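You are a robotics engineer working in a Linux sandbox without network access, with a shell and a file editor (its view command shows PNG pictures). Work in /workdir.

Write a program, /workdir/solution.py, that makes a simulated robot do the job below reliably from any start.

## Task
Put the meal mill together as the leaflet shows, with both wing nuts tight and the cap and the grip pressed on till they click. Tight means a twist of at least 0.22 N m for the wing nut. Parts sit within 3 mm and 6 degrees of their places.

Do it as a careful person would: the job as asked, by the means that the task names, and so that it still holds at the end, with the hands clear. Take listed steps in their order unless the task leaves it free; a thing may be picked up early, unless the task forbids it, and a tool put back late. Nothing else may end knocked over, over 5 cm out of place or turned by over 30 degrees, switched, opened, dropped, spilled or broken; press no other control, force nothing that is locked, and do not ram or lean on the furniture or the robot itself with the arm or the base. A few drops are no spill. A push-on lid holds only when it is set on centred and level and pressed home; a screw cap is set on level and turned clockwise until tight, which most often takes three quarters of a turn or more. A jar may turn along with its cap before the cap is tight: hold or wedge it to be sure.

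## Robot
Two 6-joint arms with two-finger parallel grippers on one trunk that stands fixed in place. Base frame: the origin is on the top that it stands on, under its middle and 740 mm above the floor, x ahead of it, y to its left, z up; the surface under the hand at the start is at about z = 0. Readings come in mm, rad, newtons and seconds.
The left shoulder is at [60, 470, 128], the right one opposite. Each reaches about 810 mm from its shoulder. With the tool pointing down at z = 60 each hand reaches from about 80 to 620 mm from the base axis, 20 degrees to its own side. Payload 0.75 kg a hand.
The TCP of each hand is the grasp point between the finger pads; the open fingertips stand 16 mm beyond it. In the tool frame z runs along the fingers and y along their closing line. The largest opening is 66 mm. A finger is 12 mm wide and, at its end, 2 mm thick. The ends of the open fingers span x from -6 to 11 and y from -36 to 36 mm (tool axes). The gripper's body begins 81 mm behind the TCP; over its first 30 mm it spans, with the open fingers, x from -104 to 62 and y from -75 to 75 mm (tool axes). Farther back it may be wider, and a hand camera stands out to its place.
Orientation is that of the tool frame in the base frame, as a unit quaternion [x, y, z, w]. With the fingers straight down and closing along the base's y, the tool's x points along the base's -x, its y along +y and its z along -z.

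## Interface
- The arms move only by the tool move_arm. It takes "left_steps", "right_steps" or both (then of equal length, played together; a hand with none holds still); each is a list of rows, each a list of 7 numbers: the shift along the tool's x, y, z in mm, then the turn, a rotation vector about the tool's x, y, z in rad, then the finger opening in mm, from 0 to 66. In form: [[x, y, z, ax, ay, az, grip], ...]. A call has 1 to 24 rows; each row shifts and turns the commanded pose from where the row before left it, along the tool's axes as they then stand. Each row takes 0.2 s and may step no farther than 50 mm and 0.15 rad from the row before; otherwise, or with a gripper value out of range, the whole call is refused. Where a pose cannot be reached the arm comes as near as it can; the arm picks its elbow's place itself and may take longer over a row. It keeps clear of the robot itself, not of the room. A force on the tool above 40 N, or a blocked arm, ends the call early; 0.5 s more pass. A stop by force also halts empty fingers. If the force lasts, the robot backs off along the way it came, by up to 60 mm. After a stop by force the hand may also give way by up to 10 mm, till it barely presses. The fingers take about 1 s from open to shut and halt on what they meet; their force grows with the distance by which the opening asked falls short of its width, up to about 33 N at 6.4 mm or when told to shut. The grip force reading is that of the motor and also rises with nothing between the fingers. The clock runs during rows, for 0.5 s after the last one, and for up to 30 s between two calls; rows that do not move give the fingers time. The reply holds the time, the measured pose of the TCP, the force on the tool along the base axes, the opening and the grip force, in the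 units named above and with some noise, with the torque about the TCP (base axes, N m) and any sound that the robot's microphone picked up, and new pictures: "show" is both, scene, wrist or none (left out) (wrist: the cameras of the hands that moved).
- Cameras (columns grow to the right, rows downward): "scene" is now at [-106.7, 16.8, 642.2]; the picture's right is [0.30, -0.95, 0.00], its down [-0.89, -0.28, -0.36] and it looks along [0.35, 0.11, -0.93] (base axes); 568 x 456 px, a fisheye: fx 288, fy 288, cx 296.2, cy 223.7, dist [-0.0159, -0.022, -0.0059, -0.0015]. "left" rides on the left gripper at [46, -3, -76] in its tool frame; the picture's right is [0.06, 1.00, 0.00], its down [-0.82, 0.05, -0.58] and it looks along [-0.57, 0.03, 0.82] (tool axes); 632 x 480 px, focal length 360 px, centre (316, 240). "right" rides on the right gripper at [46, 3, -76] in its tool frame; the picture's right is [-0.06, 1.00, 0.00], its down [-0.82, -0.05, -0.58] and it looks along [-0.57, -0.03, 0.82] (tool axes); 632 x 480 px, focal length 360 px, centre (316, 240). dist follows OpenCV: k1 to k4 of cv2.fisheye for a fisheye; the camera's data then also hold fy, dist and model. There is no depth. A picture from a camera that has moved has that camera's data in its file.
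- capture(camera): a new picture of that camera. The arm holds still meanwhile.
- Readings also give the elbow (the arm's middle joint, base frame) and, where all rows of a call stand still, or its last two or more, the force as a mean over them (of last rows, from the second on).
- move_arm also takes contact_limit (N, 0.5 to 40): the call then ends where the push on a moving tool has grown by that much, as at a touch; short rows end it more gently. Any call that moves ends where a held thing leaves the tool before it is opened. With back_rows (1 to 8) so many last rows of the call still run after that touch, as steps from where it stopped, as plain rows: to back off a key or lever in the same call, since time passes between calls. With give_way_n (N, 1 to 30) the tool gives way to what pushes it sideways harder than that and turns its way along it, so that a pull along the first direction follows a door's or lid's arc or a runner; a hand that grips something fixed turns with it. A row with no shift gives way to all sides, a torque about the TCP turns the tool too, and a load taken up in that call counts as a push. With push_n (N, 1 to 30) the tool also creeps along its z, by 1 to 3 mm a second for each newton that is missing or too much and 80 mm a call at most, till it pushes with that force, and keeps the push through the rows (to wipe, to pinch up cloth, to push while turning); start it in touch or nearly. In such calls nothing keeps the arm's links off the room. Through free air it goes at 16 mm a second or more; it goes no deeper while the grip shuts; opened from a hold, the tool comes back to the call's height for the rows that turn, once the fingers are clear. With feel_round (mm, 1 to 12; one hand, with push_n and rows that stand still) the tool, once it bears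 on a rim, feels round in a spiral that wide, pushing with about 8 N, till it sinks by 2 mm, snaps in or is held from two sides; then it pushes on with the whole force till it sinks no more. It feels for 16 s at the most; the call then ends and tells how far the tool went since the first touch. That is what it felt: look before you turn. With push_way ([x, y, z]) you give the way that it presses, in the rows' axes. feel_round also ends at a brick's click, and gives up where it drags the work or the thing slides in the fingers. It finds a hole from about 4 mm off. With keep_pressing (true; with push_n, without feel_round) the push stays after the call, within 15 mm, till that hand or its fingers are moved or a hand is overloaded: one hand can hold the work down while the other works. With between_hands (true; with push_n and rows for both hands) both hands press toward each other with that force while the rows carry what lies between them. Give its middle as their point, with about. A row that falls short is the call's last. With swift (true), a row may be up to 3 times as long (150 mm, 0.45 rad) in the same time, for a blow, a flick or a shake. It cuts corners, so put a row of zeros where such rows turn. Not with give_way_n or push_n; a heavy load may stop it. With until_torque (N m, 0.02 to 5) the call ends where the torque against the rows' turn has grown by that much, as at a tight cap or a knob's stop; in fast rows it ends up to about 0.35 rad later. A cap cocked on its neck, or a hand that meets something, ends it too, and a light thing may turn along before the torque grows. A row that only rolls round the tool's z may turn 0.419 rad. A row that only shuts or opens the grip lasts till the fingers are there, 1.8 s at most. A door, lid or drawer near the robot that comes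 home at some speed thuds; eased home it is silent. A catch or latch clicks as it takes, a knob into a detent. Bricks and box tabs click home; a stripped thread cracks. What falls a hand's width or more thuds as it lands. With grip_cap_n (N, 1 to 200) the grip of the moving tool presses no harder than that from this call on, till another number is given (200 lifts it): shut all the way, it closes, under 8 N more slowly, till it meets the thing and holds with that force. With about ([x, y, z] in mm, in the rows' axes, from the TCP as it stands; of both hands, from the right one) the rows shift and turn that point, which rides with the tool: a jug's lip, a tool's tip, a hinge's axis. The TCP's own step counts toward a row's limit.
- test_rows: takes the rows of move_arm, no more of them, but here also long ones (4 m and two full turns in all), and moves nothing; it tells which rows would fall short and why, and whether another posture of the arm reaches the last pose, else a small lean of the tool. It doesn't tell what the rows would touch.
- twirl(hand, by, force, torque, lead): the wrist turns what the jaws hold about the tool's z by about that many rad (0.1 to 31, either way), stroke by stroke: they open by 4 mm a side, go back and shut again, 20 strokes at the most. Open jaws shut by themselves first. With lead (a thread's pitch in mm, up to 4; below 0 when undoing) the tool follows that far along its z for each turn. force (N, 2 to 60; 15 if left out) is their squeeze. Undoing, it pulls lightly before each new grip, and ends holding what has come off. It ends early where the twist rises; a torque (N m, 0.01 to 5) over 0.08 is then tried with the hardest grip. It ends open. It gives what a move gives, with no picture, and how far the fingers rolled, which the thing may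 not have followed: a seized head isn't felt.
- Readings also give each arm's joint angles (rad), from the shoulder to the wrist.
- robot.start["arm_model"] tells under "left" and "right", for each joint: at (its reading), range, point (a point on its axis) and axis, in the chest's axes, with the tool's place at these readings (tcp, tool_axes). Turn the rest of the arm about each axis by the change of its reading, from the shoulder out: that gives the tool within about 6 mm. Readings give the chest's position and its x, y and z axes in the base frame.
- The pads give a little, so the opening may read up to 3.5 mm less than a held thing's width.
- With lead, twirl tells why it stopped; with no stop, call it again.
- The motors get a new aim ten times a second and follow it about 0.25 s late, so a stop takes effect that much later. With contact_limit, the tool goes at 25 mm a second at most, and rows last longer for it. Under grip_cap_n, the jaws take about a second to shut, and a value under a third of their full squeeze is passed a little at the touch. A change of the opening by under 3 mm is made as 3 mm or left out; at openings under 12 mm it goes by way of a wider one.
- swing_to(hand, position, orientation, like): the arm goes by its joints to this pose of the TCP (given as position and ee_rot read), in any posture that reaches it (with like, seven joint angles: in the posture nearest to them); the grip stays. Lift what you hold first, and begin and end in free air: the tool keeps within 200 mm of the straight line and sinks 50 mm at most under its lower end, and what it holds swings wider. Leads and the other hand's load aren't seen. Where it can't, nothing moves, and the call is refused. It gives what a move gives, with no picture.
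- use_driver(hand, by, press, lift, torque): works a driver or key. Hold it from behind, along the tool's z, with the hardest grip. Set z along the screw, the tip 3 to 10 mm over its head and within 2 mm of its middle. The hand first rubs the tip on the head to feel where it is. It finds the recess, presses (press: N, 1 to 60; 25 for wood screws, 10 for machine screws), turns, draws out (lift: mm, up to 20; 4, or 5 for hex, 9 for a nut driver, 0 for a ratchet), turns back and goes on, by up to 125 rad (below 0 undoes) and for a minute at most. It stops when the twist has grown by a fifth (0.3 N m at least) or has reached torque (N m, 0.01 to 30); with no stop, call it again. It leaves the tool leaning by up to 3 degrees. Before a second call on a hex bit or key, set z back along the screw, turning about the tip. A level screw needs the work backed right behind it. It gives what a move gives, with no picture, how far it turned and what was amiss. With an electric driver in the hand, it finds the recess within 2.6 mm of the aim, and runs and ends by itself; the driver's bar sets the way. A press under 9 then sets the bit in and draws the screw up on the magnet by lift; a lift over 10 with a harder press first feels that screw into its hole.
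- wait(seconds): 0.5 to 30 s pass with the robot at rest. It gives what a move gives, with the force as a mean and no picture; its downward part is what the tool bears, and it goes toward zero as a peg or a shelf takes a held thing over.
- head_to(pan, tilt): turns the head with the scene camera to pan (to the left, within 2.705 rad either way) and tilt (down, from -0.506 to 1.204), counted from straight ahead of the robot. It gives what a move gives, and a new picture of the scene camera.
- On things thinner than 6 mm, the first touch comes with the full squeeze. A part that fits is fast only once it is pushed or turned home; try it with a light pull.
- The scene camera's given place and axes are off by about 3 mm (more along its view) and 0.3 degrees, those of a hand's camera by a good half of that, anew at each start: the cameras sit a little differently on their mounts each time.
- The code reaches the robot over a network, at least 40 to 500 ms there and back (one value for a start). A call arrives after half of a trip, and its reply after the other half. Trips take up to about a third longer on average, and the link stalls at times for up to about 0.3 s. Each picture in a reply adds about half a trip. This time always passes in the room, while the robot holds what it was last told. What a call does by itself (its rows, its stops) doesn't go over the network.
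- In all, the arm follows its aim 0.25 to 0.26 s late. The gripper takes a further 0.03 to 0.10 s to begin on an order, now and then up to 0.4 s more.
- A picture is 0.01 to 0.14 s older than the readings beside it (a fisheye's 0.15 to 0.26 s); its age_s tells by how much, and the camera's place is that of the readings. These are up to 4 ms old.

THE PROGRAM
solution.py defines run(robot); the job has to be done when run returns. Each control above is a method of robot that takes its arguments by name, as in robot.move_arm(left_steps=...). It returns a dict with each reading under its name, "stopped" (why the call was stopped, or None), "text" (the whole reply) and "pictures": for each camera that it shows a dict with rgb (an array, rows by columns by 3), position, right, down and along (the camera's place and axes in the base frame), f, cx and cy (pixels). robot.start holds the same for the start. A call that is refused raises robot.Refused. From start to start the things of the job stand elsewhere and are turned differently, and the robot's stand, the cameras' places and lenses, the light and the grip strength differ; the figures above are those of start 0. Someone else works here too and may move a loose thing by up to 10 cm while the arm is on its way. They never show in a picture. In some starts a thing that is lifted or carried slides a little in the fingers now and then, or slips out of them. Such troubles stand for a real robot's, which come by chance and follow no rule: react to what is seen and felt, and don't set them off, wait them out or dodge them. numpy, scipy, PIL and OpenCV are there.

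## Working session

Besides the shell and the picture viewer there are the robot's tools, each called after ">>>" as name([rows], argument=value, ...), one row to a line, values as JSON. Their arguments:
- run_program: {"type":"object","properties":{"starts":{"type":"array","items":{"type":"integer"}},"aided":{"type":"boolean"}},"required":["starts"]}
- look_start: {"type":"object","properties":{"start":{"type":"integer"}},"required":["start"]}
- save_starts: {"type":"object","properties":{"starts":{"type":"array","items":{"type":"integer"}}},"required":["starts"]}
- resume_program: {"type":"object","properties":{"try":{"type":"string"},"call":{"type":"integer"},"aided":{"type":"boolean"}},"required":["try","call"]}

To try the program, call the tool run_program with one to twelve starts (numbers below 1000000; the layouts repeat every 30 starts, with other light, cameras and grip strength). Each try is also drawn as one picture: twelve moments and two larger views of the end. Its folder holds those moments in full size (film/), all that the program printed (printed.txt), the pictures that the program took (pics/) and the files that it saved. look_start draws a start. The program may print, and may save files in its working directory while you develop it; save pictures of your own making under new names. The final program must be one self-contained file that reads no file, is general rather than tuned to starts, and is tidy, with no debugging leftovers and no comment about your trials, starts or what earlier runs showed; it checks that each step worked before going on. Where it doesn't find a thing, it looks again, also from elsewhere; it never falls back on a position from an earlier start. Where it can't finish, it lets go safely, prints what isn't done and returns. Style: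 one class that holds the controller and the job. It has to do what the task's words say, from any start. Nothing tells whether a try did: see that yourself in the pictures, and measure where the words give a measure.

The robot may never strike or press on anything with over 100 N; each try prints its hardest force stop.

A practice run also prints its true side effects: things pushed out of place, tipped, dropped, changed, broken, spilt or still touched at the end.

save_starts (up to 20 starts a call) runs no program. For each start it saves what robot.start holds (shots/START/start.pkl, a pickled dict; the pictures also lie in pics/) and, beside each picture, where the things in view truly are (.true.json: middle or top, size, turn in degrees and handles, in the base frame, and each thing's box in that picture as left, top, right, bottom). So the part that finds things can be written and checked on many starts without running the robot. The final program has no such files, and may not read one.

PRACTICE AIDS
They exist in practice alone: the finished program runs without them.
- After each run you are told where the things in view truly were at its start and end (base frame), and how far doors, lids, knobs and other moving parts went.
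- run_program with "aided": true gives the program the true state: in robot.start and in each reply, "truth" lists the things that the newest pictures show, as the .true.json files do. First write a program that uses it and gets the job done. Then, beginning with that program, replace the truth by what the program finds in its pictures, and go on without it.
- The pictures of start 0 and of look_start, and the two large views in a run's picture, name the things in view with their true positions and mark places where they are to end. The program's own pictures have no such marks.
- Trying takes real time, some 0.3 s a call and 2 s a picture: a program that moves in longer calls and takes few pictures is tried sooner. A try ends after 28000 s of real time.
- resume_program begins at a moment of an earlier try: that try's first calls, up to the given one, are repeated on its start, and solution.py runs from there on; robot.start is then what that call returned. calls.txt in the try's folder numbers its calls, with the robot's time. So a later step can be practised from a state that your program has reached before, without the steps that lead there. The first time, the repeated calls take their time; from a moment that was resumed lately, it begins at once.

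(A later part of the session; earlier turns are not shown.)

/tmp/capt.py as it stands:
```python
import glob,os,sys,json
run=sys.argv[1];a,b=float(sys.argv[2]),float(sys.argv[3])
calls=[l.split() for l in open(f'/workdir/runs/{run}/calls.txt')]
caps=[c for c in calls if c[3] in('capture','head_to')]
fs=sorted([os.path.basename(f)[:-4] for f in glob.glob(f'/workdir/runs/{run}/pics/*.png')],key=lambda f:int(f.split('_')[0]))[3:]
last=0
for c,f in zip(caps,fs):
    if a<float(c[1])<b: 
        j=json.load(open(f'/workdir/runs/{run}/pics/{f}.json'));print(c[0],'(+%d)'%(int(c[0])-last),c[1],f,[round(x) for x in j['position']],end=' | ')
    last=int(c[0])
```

>>> resume_program(try="045_start201", call=179, aided=true)

```text
start 201: the program ran to its end; ended at 468 s after 4 calls; force stops 0; side effects: quern shaft is still touched; picture: runs/048_start201/film.png
truly, at the start (base frame, mm): meal pan middle [346.0, -299.0, 17.0], turned 167.0 degrees; mill shaft middle [136.0, 28.0, 104.0], turned -108.0 degrees; cone burr middle [147.0, -582.0, 17.0], turned 67.0 degrees; ring burr middle [105.0, -329.0, 14.0], turned 67.0 degrees; feed worm middle [161.0, -160.0, 16.0], turned -82.0 degrees; hopper middle [411.0, 63.0, 33.0], turned -89.0 degrees; spacer middle [406.0, 291.0, 10.0], turned -172.0 degrees; spacer middle [167.0, 289.0, 10.0], turned 0.0 degrees; bridge middle [538.0, -250.0, 17.0], turned -63.0 degrees; bush middle [211.0, -234.0, 11.0], turned -49.0 degrees; setting ring middle [653.0, -330.0, 7.0], turned 34.0 degrees; crank middle [424.0, -460.0, 23.0], turned -65.0 degrees; wing nut middle [154.0, 222.0, 8.0], turned 36.0 degrees; wing nut middle [455.0, 231.0, 8.0], turned 140.0 degrees; crank grip middle [310.0, 318.0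, 15.0], turned 103.0 degrees; shaft cap middle [242.0, -512.0, 10.0], turned -48.0 degrees
truly, at the end (base frame, mm): meal pan middle [322.0, -128.0, 25.0], turned -90.0 degrees; mill shaft middle [136.0, 28.0, 156.0], turned -102.0 degrees; ring burr middle [105.0, -329.0, 14.0], turned 67.0 degrees; hopper middle [411.0, 63.0, 33.0], turned -89.0 degrees; spacer middle [406.0, 291.0, 10.0], turned -172.0 degrees; spacer middle [167.0, 289.0, 10.0], turned 0.0 degrees; bridge middle [538.0, -250.0, 17.0], turned -63.0 degrees; bush middle [211.0, -234.0, 11.0], turned -49.0 degrees; setting ring middle [653.0, -330.0, 7.0], turned 34.0 degrees; crank middle [424.0, -460.0, 23.0], turned -65.0 degrees; wing nut middle [154.0, 222.0, 8.0], turned 36.0 degrees; wing nut middle [455.0, 231.0, 8.0], turned 140.0 degrees; crank grip middle [310.0, 318.0, 15.0], turned 103.0 degrees; shaft block middle [126.0, -1.0, 13.0], turned -108.0 degrees; peg board middle [255.0, 200.0, 10.0], turned -90.0 degrees
[134.2, 34.4, 220.9] 9.1
{'name': 'mill shaft', 'centre': [136.0, 27.0, 156.0], 'size': [16.0, 16.0, 196.0], 'yaw': -102.0, 'tilt': 1, 'foot_top_z': [57.0, 254.0]}
{'name': 'shaft block', 'centre': [126.0, -1.0, 13.0], 'size': [110.0, 70.0, 26.0], 'yaw': -108.0, 'tilt': 0, 'foot_top_z': [0.0, 26.0]}
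{'name': 'mill shaft', 'centre': [136.0, 28.0, 156.0], 'size': [16.0, 16.0, 196.0], 'yaw': -102.0, 'tilt': 1, 'foot_top_z': [57.0, 254.0]}
{'name': 'shaft block', 'centre': [126.0, -1.0, 13.0], 'size': [110.0, 70.0, 26.0], 'yaw': -108.0, 'tilt': 0, 'foot_top_z': [0.0, 26.0]}
```

```bash
cd /workdir; python tools/build.py | grep -v lathe; cp build/solution.py solution.py; cp build/solution.py build/solution_049.py; diff build/solution_045.py solution.py; python -c "import solution"
```

```text
unused globals ['run']
no such attribute set() never used {'run', '__init__'}
lines 2596 long []
2009c2009,2010
<         self.straight(hand, shift(z=35) @ self.pose_at(hand), 6)
---
>         # The shaft stands deep in its block, and has to come clear of it even if it slides in the fingers.
>         self.straight(hand, shift(z=85 if thing.name == 'shaft' else 35) @ self.pose_at(hand), 6)
```

>>> run_program(starts=[204,205,206,207,208,209,210,211,212,213])

```text
start 204: the program ran to its end; ended at 1287 s after 409 calls; force stops 0; side effects: none; picture: runs/049_start204/film.png
truly, at the start (base frame, mm): meal pan middle [327.0, -305.0, 17.0], turned -8.0 degrees; mill shaft middle [249.0, 188.0, 104.0], turned -100.0 degrees; cone burr middle [150.0, -55.0, 17.0], turned 57.0 degrees; ring burr middle [468.0, -443.0, 14.0], turned -173.0 degrees; feed worm middle [91.0, -150.0, 16.0], turned -32.0 degrees; hopper middle [399.0, 227.0, 33.0], turned -89.0 degrees; spacer middle [282.0, 227.0, 8.0], turned -165.0 degrees; spacer middle [152.0, 286.0, 10.0], turned 36.0 degrees; bridge middle [411.0, -252.0, 17.0], turned -93.0 degrees; bush middle [514.0, -6.0, 11.0], turned -111.0 degrees; setting ring middle [255.0, -176.0, 7.0], turned 65.0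 degrees; crank middle [482.0, -76.0, 23.0], turned 12.0 degrees; wing nut middle [270.0, 402.0, 8.0], turned -60.0 degrees; wing nut middle [145.0, 150.0, 8.0], turned 3.0 degrees; crank grip middle [448.0, 82.0, 15.0], turned -67.0 degrees; shaft cap middle [550.0, -266.0, 10.0], turned -171.0 degrees
truly, at the end (base frame, mm): meal pan middle [322.0, -30.0, 25.0], turned -90.0 degrees; mill shaft middle [340.0, -30.0, 150.0], turned -176.0 degrees; cone burr middle [-8.0, 63.0, 16.0], turned -114.0 degrees; ring burr middle [468.0, -443.0, 14.0], turned -173.0 degrees; feed worm middle [91.0, -150.0, 16.0], turned -32.0 degrees; hopper middle [399.0, 227.0, 33.0], turned -89.0 degrees; spacer middle [152.0, 286.0, 10.0], turned 36.0 degrees; bridge middle [411.0, -252.0, 17.0], turned -93.0 degrees; bush middle [514.0, -6.0, 11.0], turned -111.0 degrees; setting ring middle [255.0, -176.0, 7.0], turned 65.0 degrees; crank middle [482.0, -76.0, 23.0], turned 12.0 degrees; wing nut middle [270.0, 402.0, 8.0], turned -60.0 degrees; wing nut middle [145.0, 150.0, 8.0], turned 3.0 degrees; crank grip middle [448.0, 82.0, 15.0], turned -67.0 degrees; shaft cap middle [550.0, -266.0, 10.0], turned -171.0 degrees; peg board middle [258.0, 304.0, 10.0], turned -99.0 degrees
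the cone burr has slipped out of the right hand
Stopped: the cone burr does not go into its place. Not done: cone burr, worm, ring burr, hopper, spacer, spacer, bridge, bush, wing nut, wing nut, setting ring, crank, grip, cap.

start 205: the program ran to its end; ended at 3525 s after 1413 calls; force stops 0; side effects: none; picture: runs/049_start205/film.png
truly, at the start (base frame, mm): meal pan middle [305.0, -429.0, 17.0], turned 23.0 degrees; mill shaft middle [190.0, 209.0, 104.0], turned -108.0 degrees; cone burr middle [122.0, 8.0, 17.0], turned 84.0 degrees; ring burr middle [121.0, -209.0, 14.0], turned -161.0 degrees; feed worm middle [233.0, -265.0, 16.0], turned -137.0 degrees; hopper middle [372.0, 227.0, 33.0], turned 92.0 degrees; spacer middle [241.0, 436.0, 10.0], turned 106.0 degrees; spacer middle [278.0, 470.0, 10.0], turned -35.0 degrees; bridge middle [439.0, -229.0, 17.0], turned -113.0 degrees; bush middle [85.0, 283.0, 11.0], turned 173.0 degrees; setting ring middle [36.0, -233.0, 7.0], turned 37.0 degrees; crank middle [263.0, -171.0, 23.0], turned -38.0 degrees; wing nut middle [179.0, 86.0, 8.0], turned -17.0 degrees; wing nut middle [89.0, 85.0, 8.0], turned 38.0 degrees; crank grip middle [393.0, 386.0, 15.0], turned -124.0 degrees; shaft cap middle [450.0, -16.0, 10.0], turned -50.0 degrees
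truly, at the end (base frame, mm): meal pan middle [272.0, 20.0, 25.0], turned -90.0 degrees; mill shaft middle [290.0, 20.0, 150.0], turned -89.0 degrees; cone burr middle [290.0, 20.0, 97.0], turned 90.0 degrees; ring burr middle [289.0, 20.0, 94.0], turned -91.0 degrees; feed worm middle [290.0, 20.0, 130.0], turned -90.0 degrees; hopper middle [290.0, 20.0, 132.0], turned -90.0 degrees; spacer middle [290.0, -54.0, 175.0], turned -42.0 degrees; spacer middle [291.0, 94.0, 175.0], turned 7.0 degrees; bridge middle [291.0, 21.0, 190.0], turned 90.0 degrees; bush middle [290.0, 20.0, 196.0], turned 56.0 degrees; setting ring middle [290.0, 19.0, 214.0], turned 45.0 degrees; crank middle [291.0, -36.0, 238.0], turned -89.0 degrees; wing nut middle [290.0, 94.0, 205.0], turned 39.0 degrees; wing nut middle [290.0, -54.0, 205.0], turned 86.0 degrees; crank grip middle [291.0, -94.0, 254.0], turned 130.0 degrees; shaft cap middle [290.0, 19.0, 247.0], turned -122.0 degrees
The meal mill is put together.

start 206: the program ran to its end; ended at 4023 s after 1479 calls; force stops 0; side effects: none; picture: runs/049_start206/film.png
truly, at the start (base frame, mm): meal pan middle [239.0, -185.0, 17.0], turned 67.0 degrees; mill shaft middle [272.0, 227.0, 104.0], turned -73.0 degrees; cone burr middle [467.0, -57.0, 17.0], turned -4.0 degrees; ring burr middle [210.0, -54.0, 14.0], turned 11.0 degrees; feed worm middle [40.0, -274.0, 16.0], turned -99.0 degrees; hopper middle [410.0, 229.0, 33.0], turned 88.0 degrees; spacer middle [145.0, 100.0, 10.0], turned -18.0 degrees; spacer middle [191.0, 449.0, 10.0], turned 63.0 degrees; bridge middle [500.0, -195.0, 17.0], turned -101.0 degrees; bush middle [237.0, 70.0, 11.0], turned -112.0 degrees; setting ring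 middle [459.0, -402.0, 7.0], turned -59.0 degrees; crank middle [363.0, -178.0, 23.0], turned 65.0 degrees; wing nut middle [227.0, 270.0, 8.0], turned 176.0 degrees; wing nut middle [149.0, 370.0, 8.0], turned 109.0 degrees; crank grip middle [426.0, 404.0, 15.0], turned 69.0 degrees; shaft cap middle [235.0, -316.0, 10.0], turned -21.0 degrees
truly, at the end (base frame, mm): meal pan middle [321.0, 22.0, 25.0], turned -90.0 degrees; ring burr middle [341.0, 20.0, 94.0], turned -91.0 degrees; feed worm middle [341.0, 19.0, 130.0], turned 93.0 degrees; hopper middle [340.0, 20.0, 132.0], turned -90.0 degrees; bridge middle [340.0, 20.0, 190.0], turned -90.0 degrees; bush middle [341.0, 19.0, 196.0], turned 158.0 degrees; setting ring middle [341.0, 18.0, 214.0], turned -50.0 degrees; crank middle [340.0, -38.0, 238.0], turned -91.0 degrees; wing nut middle [340.0, 94.0, 205.0], turned -106.0 degrees; wing nut middle [340.0, -54.0, 205.0], turned -7.0 degrees; crank grip middle [339.0, -96.0, 254.0], turned 103.0 degrees; shaft cap middle [341.0, 18.0, 247.0], turned -82.0 degrees; peg board middle [252.0, 364.0, 10.0], turned -84.0 degrees; shaft block middle [281.0, 200.0, 13.0], turned -73.0 degrees; leaflet middle [604.0, 354.0, 133.0], turned -92.0 degrees; maize tin middle [610.0, -450.0, 88.0], turned -102.0 degrees
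The meal mill is put together.

start 207: the program ran to its end; ended at 3445 s after 1402 calls; force stops 0; side effects: none; picture: runs/049_start207/film.png
truly, at the start (base frame, mm): meal pan middle [320.0, -343.0, 17.0], turned 80.0 degrees; mill shaft middle [244.0, 257.0, 104.0], turned -87.0 degrees; cone burr middle [223.0, -78.0, 17.0], turned 174.0 degrees; ring burr middle [192.0, -330.0, 14.0], turned 33.0 degrees; feed worm middle [226.0, -227.0, 16.0], turned 35.0 degrees; hopper middle [401.0, 223.0, 33.0], turned -88.0 degrees; spacer middle [209.0, 373.0, 8.0], turned -97.0 degrees; spacer middle [191.0, 129.0, 10.0], turned -100.0 degrees; bridge middle [443.0, -117.0, 17.0], turned -103.0 degrees; bush middle [142.0, 211.0, 11.0], turned -117.0 degrees; setting ring middle [563.0, -268.0, 7.0], turned -106.0 degrees; crank middle [506.0, 49.0, 23.0], turned -2.0 degrees; wing nut middle [441.0, 355.0, 8.0], turned 146.0 degrees; wing nut middle [396.0, 438.0, 8.0], turned -176.0 degrees; crank grip middle [69.0, 298.0, 15.0], turned 126.0 degrees; shaft cap middle [253.0, -170.0, 10.0], turned 163.0 degrees
truly, at the end (base frame, mm): meal pan middle [322.0, 20.0, 25.0], turned -89.0 degrees; mill shaft middle [339.0, 19.0, 150.0], turned 179.0 degrees; ring burr middle [340.0, 20.0, 94.0], turned 91.0 degrees; feed worm middle [340.0, 19.0, 130.0], turned -87.0 degrees; hopper middle [340.0, 20.0, 132.0], turned -90.0 degrees; spacer middle [341.0, -54.0, 175.0], turned 7.0 degrees; spacer middle [341.0, 94.0, 175.0], turned 167.0 degrees; bridge middle [340.0, 20.0, 190.0], turned -90.0 degrees; bush middle [339.0, 19.0, 196.0], turned -112.0 degrees; setting ring middle [339.0, 19.0, 214.0], turned -84.0 degrees;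 crank middle [338.0, -38.0, 238.0], turned -91.0 degrees; wing nut middle [340.0, -54.0, 205.0], turned -16.0 degrees; wing nut middle [340.0, 94.0, 205.0], turned 79.0 degrees; crank grip middle [337.0, -95.0, 254.0], turned 107.0 degrees; shaft cap middle [339.0, 18.0, 247.0], turned 31.0 degrees; peg board middle [286.0, 392.0, 10.0], turned -90.0 degrees
The meal mill is put together.

start 208: the program ran to its end; ended at 3725 s after 1410 calls; force stops 0; side effects: none; picture: runs/049_start208/film.png
truly, at the start (base frame, mm): meal pan middle [393.0, -352.0, 17.0], turned -16.0 degrees; mill shaft middle [261.0, 196.0, 104.0], turned -73.0 degrees; cone burr middle [214.0, -97.0, 17.0], turned 73.0 degrees; ring burr middle [276.0, -327.0, 14.0], turned -124.0 degrees; feed worm middle [243.0, -497.0, 16.0], turned 110.0 degrees; hopper middle [408.0, 187.0, 33.0], turned -96.0 degrees; spacer middle [235.0, 363.0, 22.0], turned -22.0 degrees; spacer middle [164.0, 187.0, 10.0], turned -111.0 degrees; bridge middle [578.0, -209.0, 17.0], turned -129.0 degrees; bush middle [158.0, 83.0, 11.0], turned -78.0 degrees; setting ring middle [454.0, -154.0, 7.0], turned -74.0 degrees; crank middle [307.0, -225.0, 23.0], turned -7.0 degrees; wing nut middle [272.0, 29.0, 16.0], turned 2.0 degrees; wing nut middle [156.0, 238.0, 8.0], turned 121.0 degrees; crank grip middle [457.0, -22.0, 15.0], turned -83.0 degrees; shaft cap middle [144.0, -270.0, 10.0], turned -103.0 degrees
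truly, at the end (base frame, mm): meal pan middle [321.0, -29.0, 25.0], turned -90.0 degrees; mill shaft middle [340.0, -31.0, 150.0], turned 1.0 degrees; ring burr middle [341.0, -30.0, 94.0], turned -91.0 degrees; feed worm middle [340.0, -31.0, 130.0], turned -2.0 degrees; hopper middle [341.0, -30.0, 132.0], turned -90.0 degrees; bridge middle [340.0, -31.0, 190.0], turned -90.0 degrees; bush middle [339.0, -32.0, 196.0], turned -157.0 degrees; setting ring middle [339.0, -33.0, 214.0], turned -175.0 degrees; crank middle [340.0, -89.0, 238.0], turned -89.0 degrees; wing nut middle [340.0, -104.0, 205.0], turned 17.0 degrees; wing nut middle [340.0, 44.0, 205.0], turned -4.0 degrees; crank grip middle [341.0, -146.0, 253.0], turned 117.0 degrees; shaft cap middle [340.0, -33.0, 247.0], turned -175.0 degrees; peg board middle [195.0, 326.0, 10.0], turned -87.0 degrees; shaft block middle [269.0, 168.0, 13.0], turned -73.0 degrees; maize tin middle [610.0, -500.0, 88.0], turned -102.0 degrees
The meal mill is put together.

start 209: the program ran to its end; ended at 1477 s after 490 calls; force stops 0; side effects: none; picture: runs/049_start209/film.png
truly, at the start (base frame, mm): meal pan middle [186.0, -215.0, 17.0], turned -106.0 degrees; mill shaft middle [153.0, 133.0, 104.0], turned -117.0 degrees; cone burr middle [126.0, -89.0, 17.0], turned 116.0 degrees; ring burr middle [259.0, -470.0, 14.0], turned -52.0 degrees; feed worm middle [-6.0, -341.0, 16.0], turned -34.0 degrees; hopper middle [473.0, -48.0, 33.0], turned 62.0 degrees; spacer middle [337.0, 124.0, 10.0], turned 173.0 degrees; spacer middle [273.0, 275.0, 10.0], turned -43.0 degrees; bridge middle [415.0, -276.0, 17.0], turned -91.0 degrees; bush middle [98.0, 277.0, 11.0], turned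 -126.0 degrees; setting ring middle [302.0, -239.0, 7.0], turned -73.0 degrees; crank middle [347.0, -353.0, 23.0], turned 82.0 degrees; wing nut middle [405.0, 110.0, 8.0], turned -11.0 degrees; wing nut middle [412.0, 310.0, 8.0], turned -119.0 degrees; crank grip middle [386.0, 255.0, 15.0], turned -178.0 degrees; shaft cap middle [488.0, -302.0, 10.0], turned -131.0 degrees
truly, at the end (base frame, mm): meal pan middle [217.0, 80.0, 32.0], turned -159.0 degrees; mill shaft middle [153.0, 134.0, 104.0], turned -117.0 degrees; cone burr middle [251.0, 100.0, 17.0], turned -119.0 degrees; ring burr middle [259.0, -470.0, 14.0], turned -52.0 degrees; feed worm middle [-6.0, -341.0, 16.0], turned -34.0 degrees; hopper middle [473.0, -48.0, 33.0], turned 62.0 degrees; spacer middle [337.0, 124.0, 10.0], turned 173.0 degrees; spacer middle [273.0, 275.0, 10.0], turned -43.0 degrees; bridge middle [415.0, -276.0, 17.0], turned -91.0 degrees; bush middle [98.0, 277.0, 11.0], turned -126.0 degrees; setting ring middle [302.0, -239.0, 7.0], turned -73.0 degrees; crank middle [347.0, -353.0, 23.0], turned 82.0 degrees; wing nut middle [405.0, 110.0, 8.0], turned -11.0 degrees; wing nut middle [412.0, 310.0, 8.0], turned -119.0 degrees; crank grip middle [386.0, 255.0, 15.0], turned -178.0 degrees; shaft cap middle [488.0, -302.0, 10.0], turned -131.0 degrees
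the cone burr has slipped out of the right hand
the cone burr has slipped out of the right hand
the pan has slipped out of the right hand
Stopped: the pan is not to be found. Not done: pan, shaft, cone burr, worm, ring burr, hopper, spacer, spacer, bridge, bush, wing nut, wing nut, setting ring, crank, grip, cap.

start 210: the program ran to its end; ended at 3597 s after 1412 calls; force stops 0; side effects: none; picture: runs/049_start210/film.png
truly, at the start (base frame, mm): meal pan middle [182.0, -166.0, 17.0], turned -11.0 degrees; mill shaft middle [110.0, 101.0, 104.0], turned -65.0 degrees; cone burr middle [290.0, -228.0, 17.0], turned 63.0 degrees; ring burr middle [52.0, -144.0, 14.0], turned -121.0 degrees; feed worm middle [246.0, -434.0, 16.0], turned 166.0 degrees; hopper middle [395.0, 190.0, 33.0], turned -90.0 degrees; spacer middle [325.0, 68.0, 10.0], turned 69.0 degrees; spacer middle [267.0, 361.0, 22.0], turned 140.0 degrees; bridge middle [547.0, -212.0, 17.0], turned -71.0 degrees; bush middle [209.0, 371.0, 23.0], turned -16.0 degrees; setting ring middle [350.0, -308.0, 7.0], turned -178.0 degrees; crank middle [522.0, -38.0, 23.0], turned 129.0 degrees; wing nut middle [158.0, 282.0, 8.0], turned -94.0 degrees; wing nut middle [356.0, 435.0, 8.0], turned 10.0 degrees; crank grip middle [335.0, 342.0, 15.0], turned -82.0 degrees; shaft cap middle [152.0, -295.0, 10.0], turned 66.0 degrees
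truly, at the end (base frame, mm): meal pan middle [322.0, -30.0, 25.0], turned -90.0 degrees; mill shaft middle [341.0, -31.0, 150.0], turned -90.0 degrees; ring burr middle [340.0, -30.0, 94.0], turned 90.0 degrees; feed worm middle [341.0, -31.0, 130.0], turned -94.0 degrees; hopper middle [340.0, -31.0, 132.0], turned -91.0 degrees; spacer middle [340.0, -103.0, 175.0], turned 126.0 degrees; spacer middle [341.0, 44.0, 175.0], turned -57.0 degrees; bridge middle [341.0, -31.0, 190.0], turned -90.0 degrees; bush middle [341.0, -31.0, 196.0], turned -177.0 degrees; setting ring middle [341.0, -32.0, 214.0], turned 55.0 degrees; crank middle [342.0, -88.0, 238.0], turned -90.0 degrees; wing nut middle [340.0, -104.0, 205.0], turned -7.0 degrees; wing nut middle [340.0, 44.0, 205.0], turned 176.0 degrees; crank grip middle [342.0, -146.0, 254.0], turned 113.0 degrees; shaft cap middle [342.0, -32.0, 247.0], turned -177.0 degrees; peg board middle [246.0, 325.0, 10.0], turned -94.0 degrees
the wing nut has slipped out of the left hand
The meal mill is put together.

start 211: the program ran to its end; ended at 3377 s after 1466 calls; force stops 6, the hardest at 40 N; side effects: none; picture: runs/049_start211/film.png
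truly, at the start (base frame, mm): meal pan middle [342.0, -71.0, 17.0], turned -130.0 degrees; mill shaft middle [283.0, 270.0, 104.0], turned -93.0 degrees; cone burr middle [222.0, -114.0, 17.0], turned -14.0 degrees; ring burr middle [179.0, -284.0, 14.0], turned 22.0 degrees; feed worm middle [82.0, -4.0, 16.0], turned 54.0 degrees; hopper middle [395.0, 290.0, 33.0], turned -90.0 degrees; spacer middle [170.0, 330.0, 10.0], turned -174.0 degrees; spacer middle [359.0, 534.0, 10.0], turned 99.0 degrees; bridge middle [486.0, -116.0, 17.0], turned -107.0 degrees; bush middle [229.0, 495.0, 11.0], turned 125.0 degrees; setting ring middle [267.0, -203.0, 7.0], turned 20.0 degrees; crank middle [517.0, 127.0, 23.0], turned 13.0 degrees; wing nut middle [425.0, 453.0, 8.0], turned 120.0 degrees; wing nut middle [203.0, 157.0, 8.0], turned 18.0 degrees; crank grip middle [245.0, 544.0, 15.0], turned 21.0 degrees; shaft cap middle [183.0, 83.0, 10.0], turned 90.0 degrees
truly, at the end (base frame, mm): meal pan middle [321.0, 69.0, 25.0], turned -90.0 degrees; mill shaft middle [340.0, 70.0, 150.0], turned 1.0 degrees; ring burr middle [340.0, 70.0, 94.0], turned -89.0 degrees; feed worm middle [340.0, 70.0, 130.0], turned -179.0 degrees; hopper middle [340.0, 70.0, 132.0], turned 90.0 degrees; spacer middle [341.0, -4.0, 175.0], turned 114.0 degrees; bridge middle [340.0, 71.0, 190.0], turned -89.0 degrees; bush middle [341.0, 70.0, 196.0], turned -114.0 degrees; setting ring middle [341.0, 70.0, 214.0], turned -131.0 degrees; crank middle [342.0, 14.0, 239.0], turned -89.0 degrees; wing nut middle [340.0, 144.0, 206.0], turned -165.0 degrees; wing nut middle [340.0, -4.0, 205.0], turned -9.0 degrees; crank grip middle [343.0, -44.0, 255.0], turned 150.0 degrees;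 shaft cap middle [341.0, 69.0, 247.0], turned -80.0 degrees; peg board middle [255.0, 400.0, 10.0], turned -90.0 degrees; shaft block middle [280.0, 242.0, 13.0], turned -92.0 degrees
The meal mill is put together.

start 212: the program ran to its end; ended at 2787 s after 1218 calls; force stops 0; side effects: none; picture: runs/049_start212/film.png
truly, at the start (base frame, mm): meal pan middle [374.0, -295.0, 17.0], turned 5.0 degrees; mill shaft middle [153.0, 100.0, 104.0], turned -91.0 degrees; cone burr middle [289.0, -160.0, 17.0], turned 64.0 degrees; ring burr middle [281.0, -493.0, 14.0], turned -116.0 degrees; feed worm middle [178.0, -109.0, 16.0], turned -47.0 degrees; hopper middle [381.0, 141.0, 33.0], turned 96.0 degrees; spacer middle [156.0, 371.0, 10.0], turned 125.0 degrees; spacer middle [148.0, -46.0, 10.0], turned 133.0 degrees; bridge middle [460.0, -250.0, 17.0], turned -90.0 degrees; bush middle [483.0, 75.0, 11.0], turned 11.0 degrees; setting ring middle [526.0, -74.0, 7.0], turned 142.0 degrees; crank middle [520.0, -275.0, 23.0], turned 88.0 degrees; wing nut middle [243.0, -9.0, 8.0], turned 158.0 degrees; wing nut middle [446.0, 353.0, 8.0], turned 113.0 degrees; crank grip middle [375.0, 278.0, 15.0], turned 19.0 degrees; shaft cap middle [280.0, -353.0, 10.0], turned 19.0 degrees
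truly, at the end (base frame, mm): meal pan middle [322.0, -29.0, 25.0], turned -90.0 degrees; ring burr middle [340.0, -30.0, 94.0], turned 92.0 degrees; feed worm middle [339.0, -30.0, 130.0], turned 174.0 degrees; hopper middle [341.0, -30.0, 132.0], turned 90.0 degrees; bridge middle [340.0, -29.0, 190.0], turned -90.0 degrees; bush middle [339.0, -30.0, 196.0], turned 23.0 degrees; setting ring middle [339.0, -31.0, 214.0], turned 84.0 degrees; crank middle [339.0, -87.0, 238.0], turned -91.0 degrees; wing nut middle [340.0, -104.0, 205.0], turned 19.0 degrees; wing nut middle [340.0, 44.0, 205.0], turned -22.0 degrees; crank grip middle [338.0, -144.0, 254.0], turned 134.0 degrees; shaft cap middle [339.0, -31.0, 247.0], turned 109.0 degrees; peg board middle [255.0, 300.0, 10.0], turned -90.0 degrees; bridge rest middle [460.0, -250.0, 6.0], turned -90.0 degrees; maize tin middle [610.0, -500.0, 88.0], turned -102.0 degrees; leaflet middle [597.0, 316.0, 133.0], turned -90.0 degrees
The meal mill is put together.

start 213: the program ran to its end; ended at 3917 s after 1408 calls; force stops 0; side effects: none; picture: runs/049_start213/film.png
truly, at the start (base frame, mm): meal pan middle [226.0, -148.0, 17.0], turned 110.0 degrees; mill shaft middle [136.0, 152.0, 104.0], turned -90.0 degrees; cone burr middle [345.0, -500.0, 17.0], turned 81.0 degrees; ring burr middle [323.0, -324.0, 14.0], turned 166.0 degrees; feed worm middle [430.0, -148.0, 16.0], turned 77.0 degrees; hopper middle [383.0, 220.0, 33.0], turned -90.0 degrees; spacer middle [384.0, 68.0, 10.0], turned -108.0 degrees; spacer middle [207.0, 421.0, 10.0], turned -47.0 degrees; bridge middle [414.0, -319.0, 17.0], turned -89.0 degrees; bush middle [175.0, -20.0, 11.0], turned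 93.0 degrees; setting ring middle [231.0, -307.0, 7.0], turned 91.0 degrees; crank middle [558.0, 51.0, 23.0], turned 162.0 degrees; wing nut middle [209.0, 45.0, 8.0], turned 112.0 degrees; wing nut middle [438.0, 53.0, 8.0], turned 145.0 degrees; crank grip middle [313.0, 402.0, 15.0], turned 50.0 degrees; shaft cap middle [498.0, -51.0, 10.0], turned 146.0 degrees
truly, at the end (base frame, mm): meal pan middle [322.0, -29.0, 25.0], turned -90.0 degrees; ring burr middle [340.0, -30.0, 94.0], turned 89.0 degrees; feed worm middle [340.0, -31.0, 130.0], turned -1.0 degrees; hopper middle [340.0, -31.0, 132.0], turned 90.0 degrees; bridge middle [341.0, -31.0, 190.0], turned 90.0 degrees; bush middle [341.0, -32.0, 196.0], turned 157.0 degrees; setting ring middle [341.0, -32.0, 214.0], turned -137.0 degrees; crank middle [342.0, -89.0, 238.0], turned -90.0 degrees; wing nut middle [340.0, -104.0, 205.0], turned 87.0 degrees; wing nut middle [340.0, 44.0, 205.0], turned -28.0 degrees; crank grip middle [342.0, -146.0, 254.0], turned 117.0 degrees; shaft cap middle [341.0, -33.0, 247.0], turned 127.0 degrees; peg board middle [255.0, 300.0, 10.0], turned -90.0 degrees; bridge rest middle [414.0, -319.0, 6.0], turned -89.0 degrees; leaflet middle [594.0, 346.0, 133.0], turned -89.0 degrees; maize tin middle [610.0, -500.0, 88.0], turned -102.0 degrees
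The meal mill is put together.
```

```bash
cd /workdir; python /tmp/capt.py 049_start204 380 1300; echo; echo; python /tmp/capt.py 049_start209 200 1500
```

```text
119 (+3) 387.7 150_left [278, 213, 252] | 122 (+3) 396.5 153_left [275, 408, 174] | 125 (+3) 409.7 157_left [278, 210, 248] | 128 (+3) 420.0 160_left [126, 311, 173] | 133 (+5) 433.9 166_left [297, 204, 133] | 138 (+5) 441.7 171_left [296, 203, 135] | 141 (+3) 452.8 174_left [436, 168, 142] | 148 (+7) 472.1 182_left [-11, 220, 165] | 151 (+3) 480.6 186_left [179, 125, 191] | 153 (+2) 490.3 188_left [100, 182, 160] | 155 (+2) 496.3 190_left [-50, 215, 159] | 157 (+2) 504.3 192_left [-49, 216, 159] | 159 (+2) 511.0 195_left [101, 181, 159] | 161 (+2) 520.1 197_left [99, 182, 159] | 163 (+2) 526.7 199_left [-51, 213, 162] | 165 (+2) 537.2 201_left [-11, 220, 161] | 168 (+3) 545.4 205_left [179, 125, 191] | 172 (+4) 564.7 209_right [276, -313, 223] | 174 (+2) 570.1 211_right [290, -143, 161] | 178 (+4) 581.0 216_right [320, -324, 136] | 183 (+5) 589.0 221_right [318, -320, 140] | 189 (+6) 619.4 228_right [191, -21, 122] | 196 (+7) 633.6 235_right [199, -20, 125] | 200 (+4) 644.5 240_right [199, -20, 125] | 202 (+2) 647.2 242_right [193, -21, 124] | 209 (+7) 663.4 249_right [198, -18, 125] | 213 (+4) 672.7 253_right [198, -19, 124] | 215 (+2) 675.5 255_right [192, -19, 124] | 220 (+5) 686.8 261_right [198, -19, 125] | 224 (+4) 695.9 265_right [198, -20, 124] | 226 (+2) 700.1 267_right [191, -19, 123] | 231 (+5) 711.2 272_right [199, -18, 124] | 235 (+4) 720.5 277_right [199, -19, 123] | 241 (+6) 737.5 283_right [277, -319, 152] | 247 (+6) 748.4 289_right [206, -340, 228] | 249 (+2) 754.4 292_right [265, -164, 161] | 253 (+4) 767.1 296_right [291, -312, 142] | 258 (+5) 774.8 301_right [286, -316, 145] | 264 (+6)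 791.4 307_right [189, -20, 124] | 280 (+16) 820.0 324_right [290, -17, 124] | 283 (+3) 824.3 327_right [287, -19, 162] | 288 (+5) 845.6 333_left [195, -29, 126] | 291 (+3) 852.7 336_left [207, 90, 343] | 293 (+2) 858.8 338_left [214, 301, 342] | 297 (+4) 871.1 342_left [170, 166, 228] | 302 (+5) 880.4 347_left [183, 173, 279] | 306 (+4) 889.6 352_left [312, 45, 271] | 308 (+2) 895.8 354_right [232, -206, 177] | 311 (+3) 905.8 357_right [487, -175, 177] | 317 (+6) 921.6 363_left [313, 40, 272] | 319 (+2) 924.4 365_right [486, -177, 174] | 322 (+3) 936.9 369_right [187, -172, 183] | 330 (+8) 951.9 377_left [313, 39, 245] | 333 (+3) 957.2 380_left [298, 71, 316] | 335 (+2) 960.2 382_right [182, -176, 185] | 339 (+4) 977.6 386_left [30, 218, 161] | 342 (+3) 986.1 389_left [189, 78, 193] | 344 (+2) 1000.9 392_left [100, 180, 162] | 346 (+2) 1007.2 394_left [-50, 214, 160] | 348 (+2) 1018.1 396_left [-50, 216, 159] | 350 (+2) 1024.7 398_left [100, 181, 160] | 352 (+2) 1036.8 400_left [100, 184, 158] | 354 (+2) 1043.5 403_left [-50, 214, 161] | 356 (+2) 1054.6 405_left [-50, 215, 159] | 358 (+2) 1060.8 407_left [100, 183, 160] | 360 (+2) 1070.9 409_left [100, 181, 159] | 362 (+2) 1077.2 411_left [-52, 214, 159] | 364 (+2) 1089.7 413_left [-50, 214, 161] | 366 (+2) 1095.9 415_left [100, 181, 160] | 368 (+2) 1107.1 418_left [68, 204, 160] | 371 (+3) 1115.3 421_left [-146, 196, 193] | 373 (+2) 1129.8 423_left [-9, 222, 160] | 376 (+3) 1138.1 426_left [181, 127, 191] | 379 (+3) 1151.4 429_left [68, 203, 161] | 382 (+3) 1159.6 432_left [-143, 197, 195] | 384 (+2) 1172.5 435_left [-49, 214, 160] | 386 (+2) 1178.7 437_left [100, 182, 157] | 388 (+2) 1190.5 439_left [67, 204, 162] | 391 (+3) 1198.6 442_left [-144, 197, 193] | 393 (+2) 1211.2 444_left [-48, 214, 160] | 395 (+2) 1217.3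 446_left [101, 183, 158] | 397 (+2) 1227.5 448_left [99, 181, 159] | 399 (+2) 1233.6 450_left [-51, 214, 159] | 401 (+2) 1244.6 453_left [-49, 215, 159] | 403 (+2) 1250.8 455_left [101, 181, 161] | 405 (+2) 1262.4 457_left [100, 181, 159] | 407 (+2) 1268.6 459_left [-50, 217, 160] | 

76 (+3) 200.6 098_right [60, -353, 411] | 80 (+4) 213.5 103_right [87, -369, 398] | 85 (+5) 260.8 110_right [88, -101, 176] | 88 (+3) 266.7 113_right [164, -245, 154] | 92 (+4) 276.9 118_right [103, -130, 130] | 101 (+9) 291.2 128_right [40, -87, 331] | 104 (+3) 298.1 131_right [262, -244, 277] | 106 (+2) 304.2 133_right [308, -4, 269] | 108 (+2) 313.2 136_right [171, -100, 175] | 110 (+2) 319.1 138_right [81, -243, 155] | 112 (+2) 326.3 140_right [86, -78, 173] | 114 (+2) 330.8 143_right [47, -226, 154] | 118 (+4) 339.8 147_right [100, -127, 131] | 127 (+9) 353.7 157_right [58, -153, 328] | 129 (+2) 359.3 159_right [317, -159, 274] | 132 (+3) 368.5 163_right [99, 49, 301] | 134 (+2) 375.5 165_right [132, -51, 176] | 136 (+2) 380.9 167_right [17, -204, 155] | 138 (+2) 388.4 170_right [98, -62, 173] | 140 (+2) 393.1 172_right [16, -202, 154] | 148 (+8) 418.5 181_left [152, -124, 121] | 155 (+7) 429.0 188_left [149, -122, 117] | 160 (+5) 447.5 194_left [274, 145, 143] | 168 (+8) 465.1 203_right [136, -196, 224] | 170 (+2) 470.1 205_right [138, -375, 162] | 174 (+4) 481.1 209_right [167, -217, 138] | 179 (+5) 487.1 215_right [170, -219, 141] | 185 (+6) 499.9 221_right [243, -136, 325] | 187 (+2) 505.5 223_right [-7, -176, 277] | 190 (+3) 512.8 227_right [107, 52, 300] | 195 (+5) 541.2 233_left [227, 26, 225] | 197 (+2) 546.4 235_left [65, 32, 167] | 204 (+7) 569.0 243_left [232, 190, 407] | 206 (+2) 573.8 245_left [570, 284, 406] | 210 (+4) 586.6 249_left [449, 239, 408] | 212 (+2) 590.8 251_left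 [207, 254, 410] | 214 (+2) 595.6 253_left [54, 294, 410] | 218 (+4) 610.6 258_right [343, -346, 407] | 220 (+2) 613.8 260_right [386, -187, 406] | 222 (+2) 616.5 262_right [237, -72, 409] | 225 (+3) 623.7 265_right [316, -418, 409] | 227 (+2) 627.9 267_right [447, -276, 402] | 229 (+2) 631.7 269_right [246, -281, 408] | 231 (+2) 637.3 272_right [93, -370, 405] | 236 (+5) 667.8 277_left [284, 27, 226] | 239 (+3) 675.9 281_left [120, -10, 168] | 241 (+2) 686.5 283_left [240, -41, 333] | 244 (+3) 693.7 286_left [208, 231, 285] | 246 (+2) 698.1 288_left [438, 149, 274] | 248 (+2) 719.3 291_left [162, 198, 274] | 251 (+3) 726.5 294_left [333, 142, 166] | 258 (+7) 756.0 301_left [229, 188, 407] | 261 (+3) 761.6 305_left [570, 287, 403] | 265 (+4) 774.3 309_left [450, 237, 408] | 267 (+2) 778.5 311_left [207, 252, 411] | 269 (+2) 783.3 313_left [56, 292, 408] | 273 (+4) 797.8 317_right [318, -416, 406] | 275 (+2) 800.8 319_right [344, -417, 408] | 277 (+2) 804.5 322_right [348, -216, 403] | 280 (+3) 811.3 325_right [136, -213, 411] | 282 (+2) 815.7 327_right [183, -190, 407] | 284 (+2) 819.3 329_right [62, -351, 406] | 287 (+3) 827.3 332_right [571, -376, 400] | 292 (+5) 856.2 338_left [281, 108, 224] | 294 (+2) 861.4 340_left [340, 256, 167] | 296 (+2) 871.0 342_left [322, 153, 327] | 299 (+3) 878.0 345_left [56, 232, 285] | 301 (+2) 882.8 347_left [144, -42, 275] | 304 (+3) 910.9 351_left [249, 106, 267] | 306 (+2) 915.5 353_left [269, 300, 195] | 312 (+6) 940.1 359_left [231, 187, 407] | 314 (+2) 944.2 361_left [528, 326, 409] | 316 (+2) 947.4 363_left [470, 150, 414] | 319 (+3) 958.2 367_left [448, 237, 408] | 321 (+2) 962.5 369_left [208, 252, 409] | 323 (+2) 967.1 371_left [14, 170, 405] | 327 (+4) 981.5 375_right [320, -417, 405] | 329 (+2) 986.1 377_right [246, -279, 406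] | 331 (+2) 989.3 379_right [288, -86, 398] | 335 (+4) 1001.9 383_right [423, -227, 408] | 338 (+3) 1005.5 386_right [504, -308, 410] | 341 (+3) 1013.6 390_right [61, -353, 408] | 346 (+5) 1039.1 395_left [377, 86, 158] | 348 (+2) 1040.7 397_left [378, 84, 163] | 350 (+2) 1050.0 399_left [342, 100, 282] | 352 (+2) 1053.1 401_left [457, 202, 285] | 354 (+2) 1057.3 403_left [211, 78, 294] | 360 (+6) 1087.1 410_left [230, 187, 406] | 362 (+2) 1091.3 412_left [527, 326, 410] | 364 (+2) 1094.5 414_left [469, 151, 411] | 367 (+3) 1105.5 417_left [451, 236, 410] | 369 (+2) 1109.7 419_left [206, 252, 412] | 371 (+2) 1114.1 421_left [16, 169, 404] | 375 (+4) 1128.5 425_right [318, -419, 407] | 377 (+2) 1131.5 427_right [345, -418, 408] | 380 (+3) 1138.7 431_right [138, -211, 408] | 382 (+2) 1143.3 433_right [424, -228, 407] | 384 (+2) 1145.8 435_right [524, -323, 408] | 387 (+3) 1153.1 438_right [60, -353, 407] | 391 (+4) 1177.8 442_right [534, -349, 191] | 393 (+2) 1182.9 444_right [387, -430, 223] | 395 (+2) 1192.5 446_right [467, -429, 307] | 397 (+2) 1196.3 448_right [501, -214, 229] | 399 (+2) 1202.1 451_right [482, -504, 305] | 405 (+6) 1232.0 457_left [270, 147, 408] | 407 (+2) 1235.3 459_left [43, 194, 416] | 409 (+2) 1238.6 461_left [66, 130, 413] | 411 (+2) 1243.6 463_left [429, 186, 411] | 413 (+2) 1246.5 465_left [528, 326, 410] | 417 (+4) 1259.4 469_left [448, 239, 407] | 421 (+4) 1270.2 474_right [276, -308, 408] | 423 (+2) 1273.2 476_right [300, -306, 410] | 425 (+2) 1277.3 478_right [567, -365, 404] | 429 (+4) 1290.0 482_right [447, -277, 405] | 431 (+2) 1293.3 484_right [247, -48, 401] | 434 (+3) 1300.6 487_right [33, -354, 406] | 438 (+4) 1313.8 491_right [0, -346, 409] | 442 (+4) 1339.6 496_left [273, 106, 225] | 445 (+3) 1346.5 499_left [211, 247, 168] | 448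 (+3) 1361.1 502_left [311, 99, 327] | 452 (+4) 1369.8 506_left [44, 175, 284] | 454 (+2) 1374.4 508_left [92, -66, 276] | 461 (+7) 1406.2 515_left [491, 393, 401] | 463 (+2) 1409.3 518_left [451, 238, 406] | 465 (+2) 1412.9 520_left [250, 242, 410] | 467 (+2) 1415.8 522_left [168, 292, 408] | 469 (+2) 1419.4 524_left [-7, 147, 402] | 473 (+4) 1434.1 528_left [428, 186, 410] | 477 (+4) 1444.7 532_right [318, -417, 406] | 479 (+2) 1449.7 534_right [136, -212, 409] | 482 (+3) 1456.3 537_right [321, -327, 409] | 484 (+2) 1460.8 539_right [465, -264, 404] | 486 (+2) 1463.7 541_right [565, -365, 408] | 489 (+3) 1471.6 544_right [-7, -358, 410] | 
```

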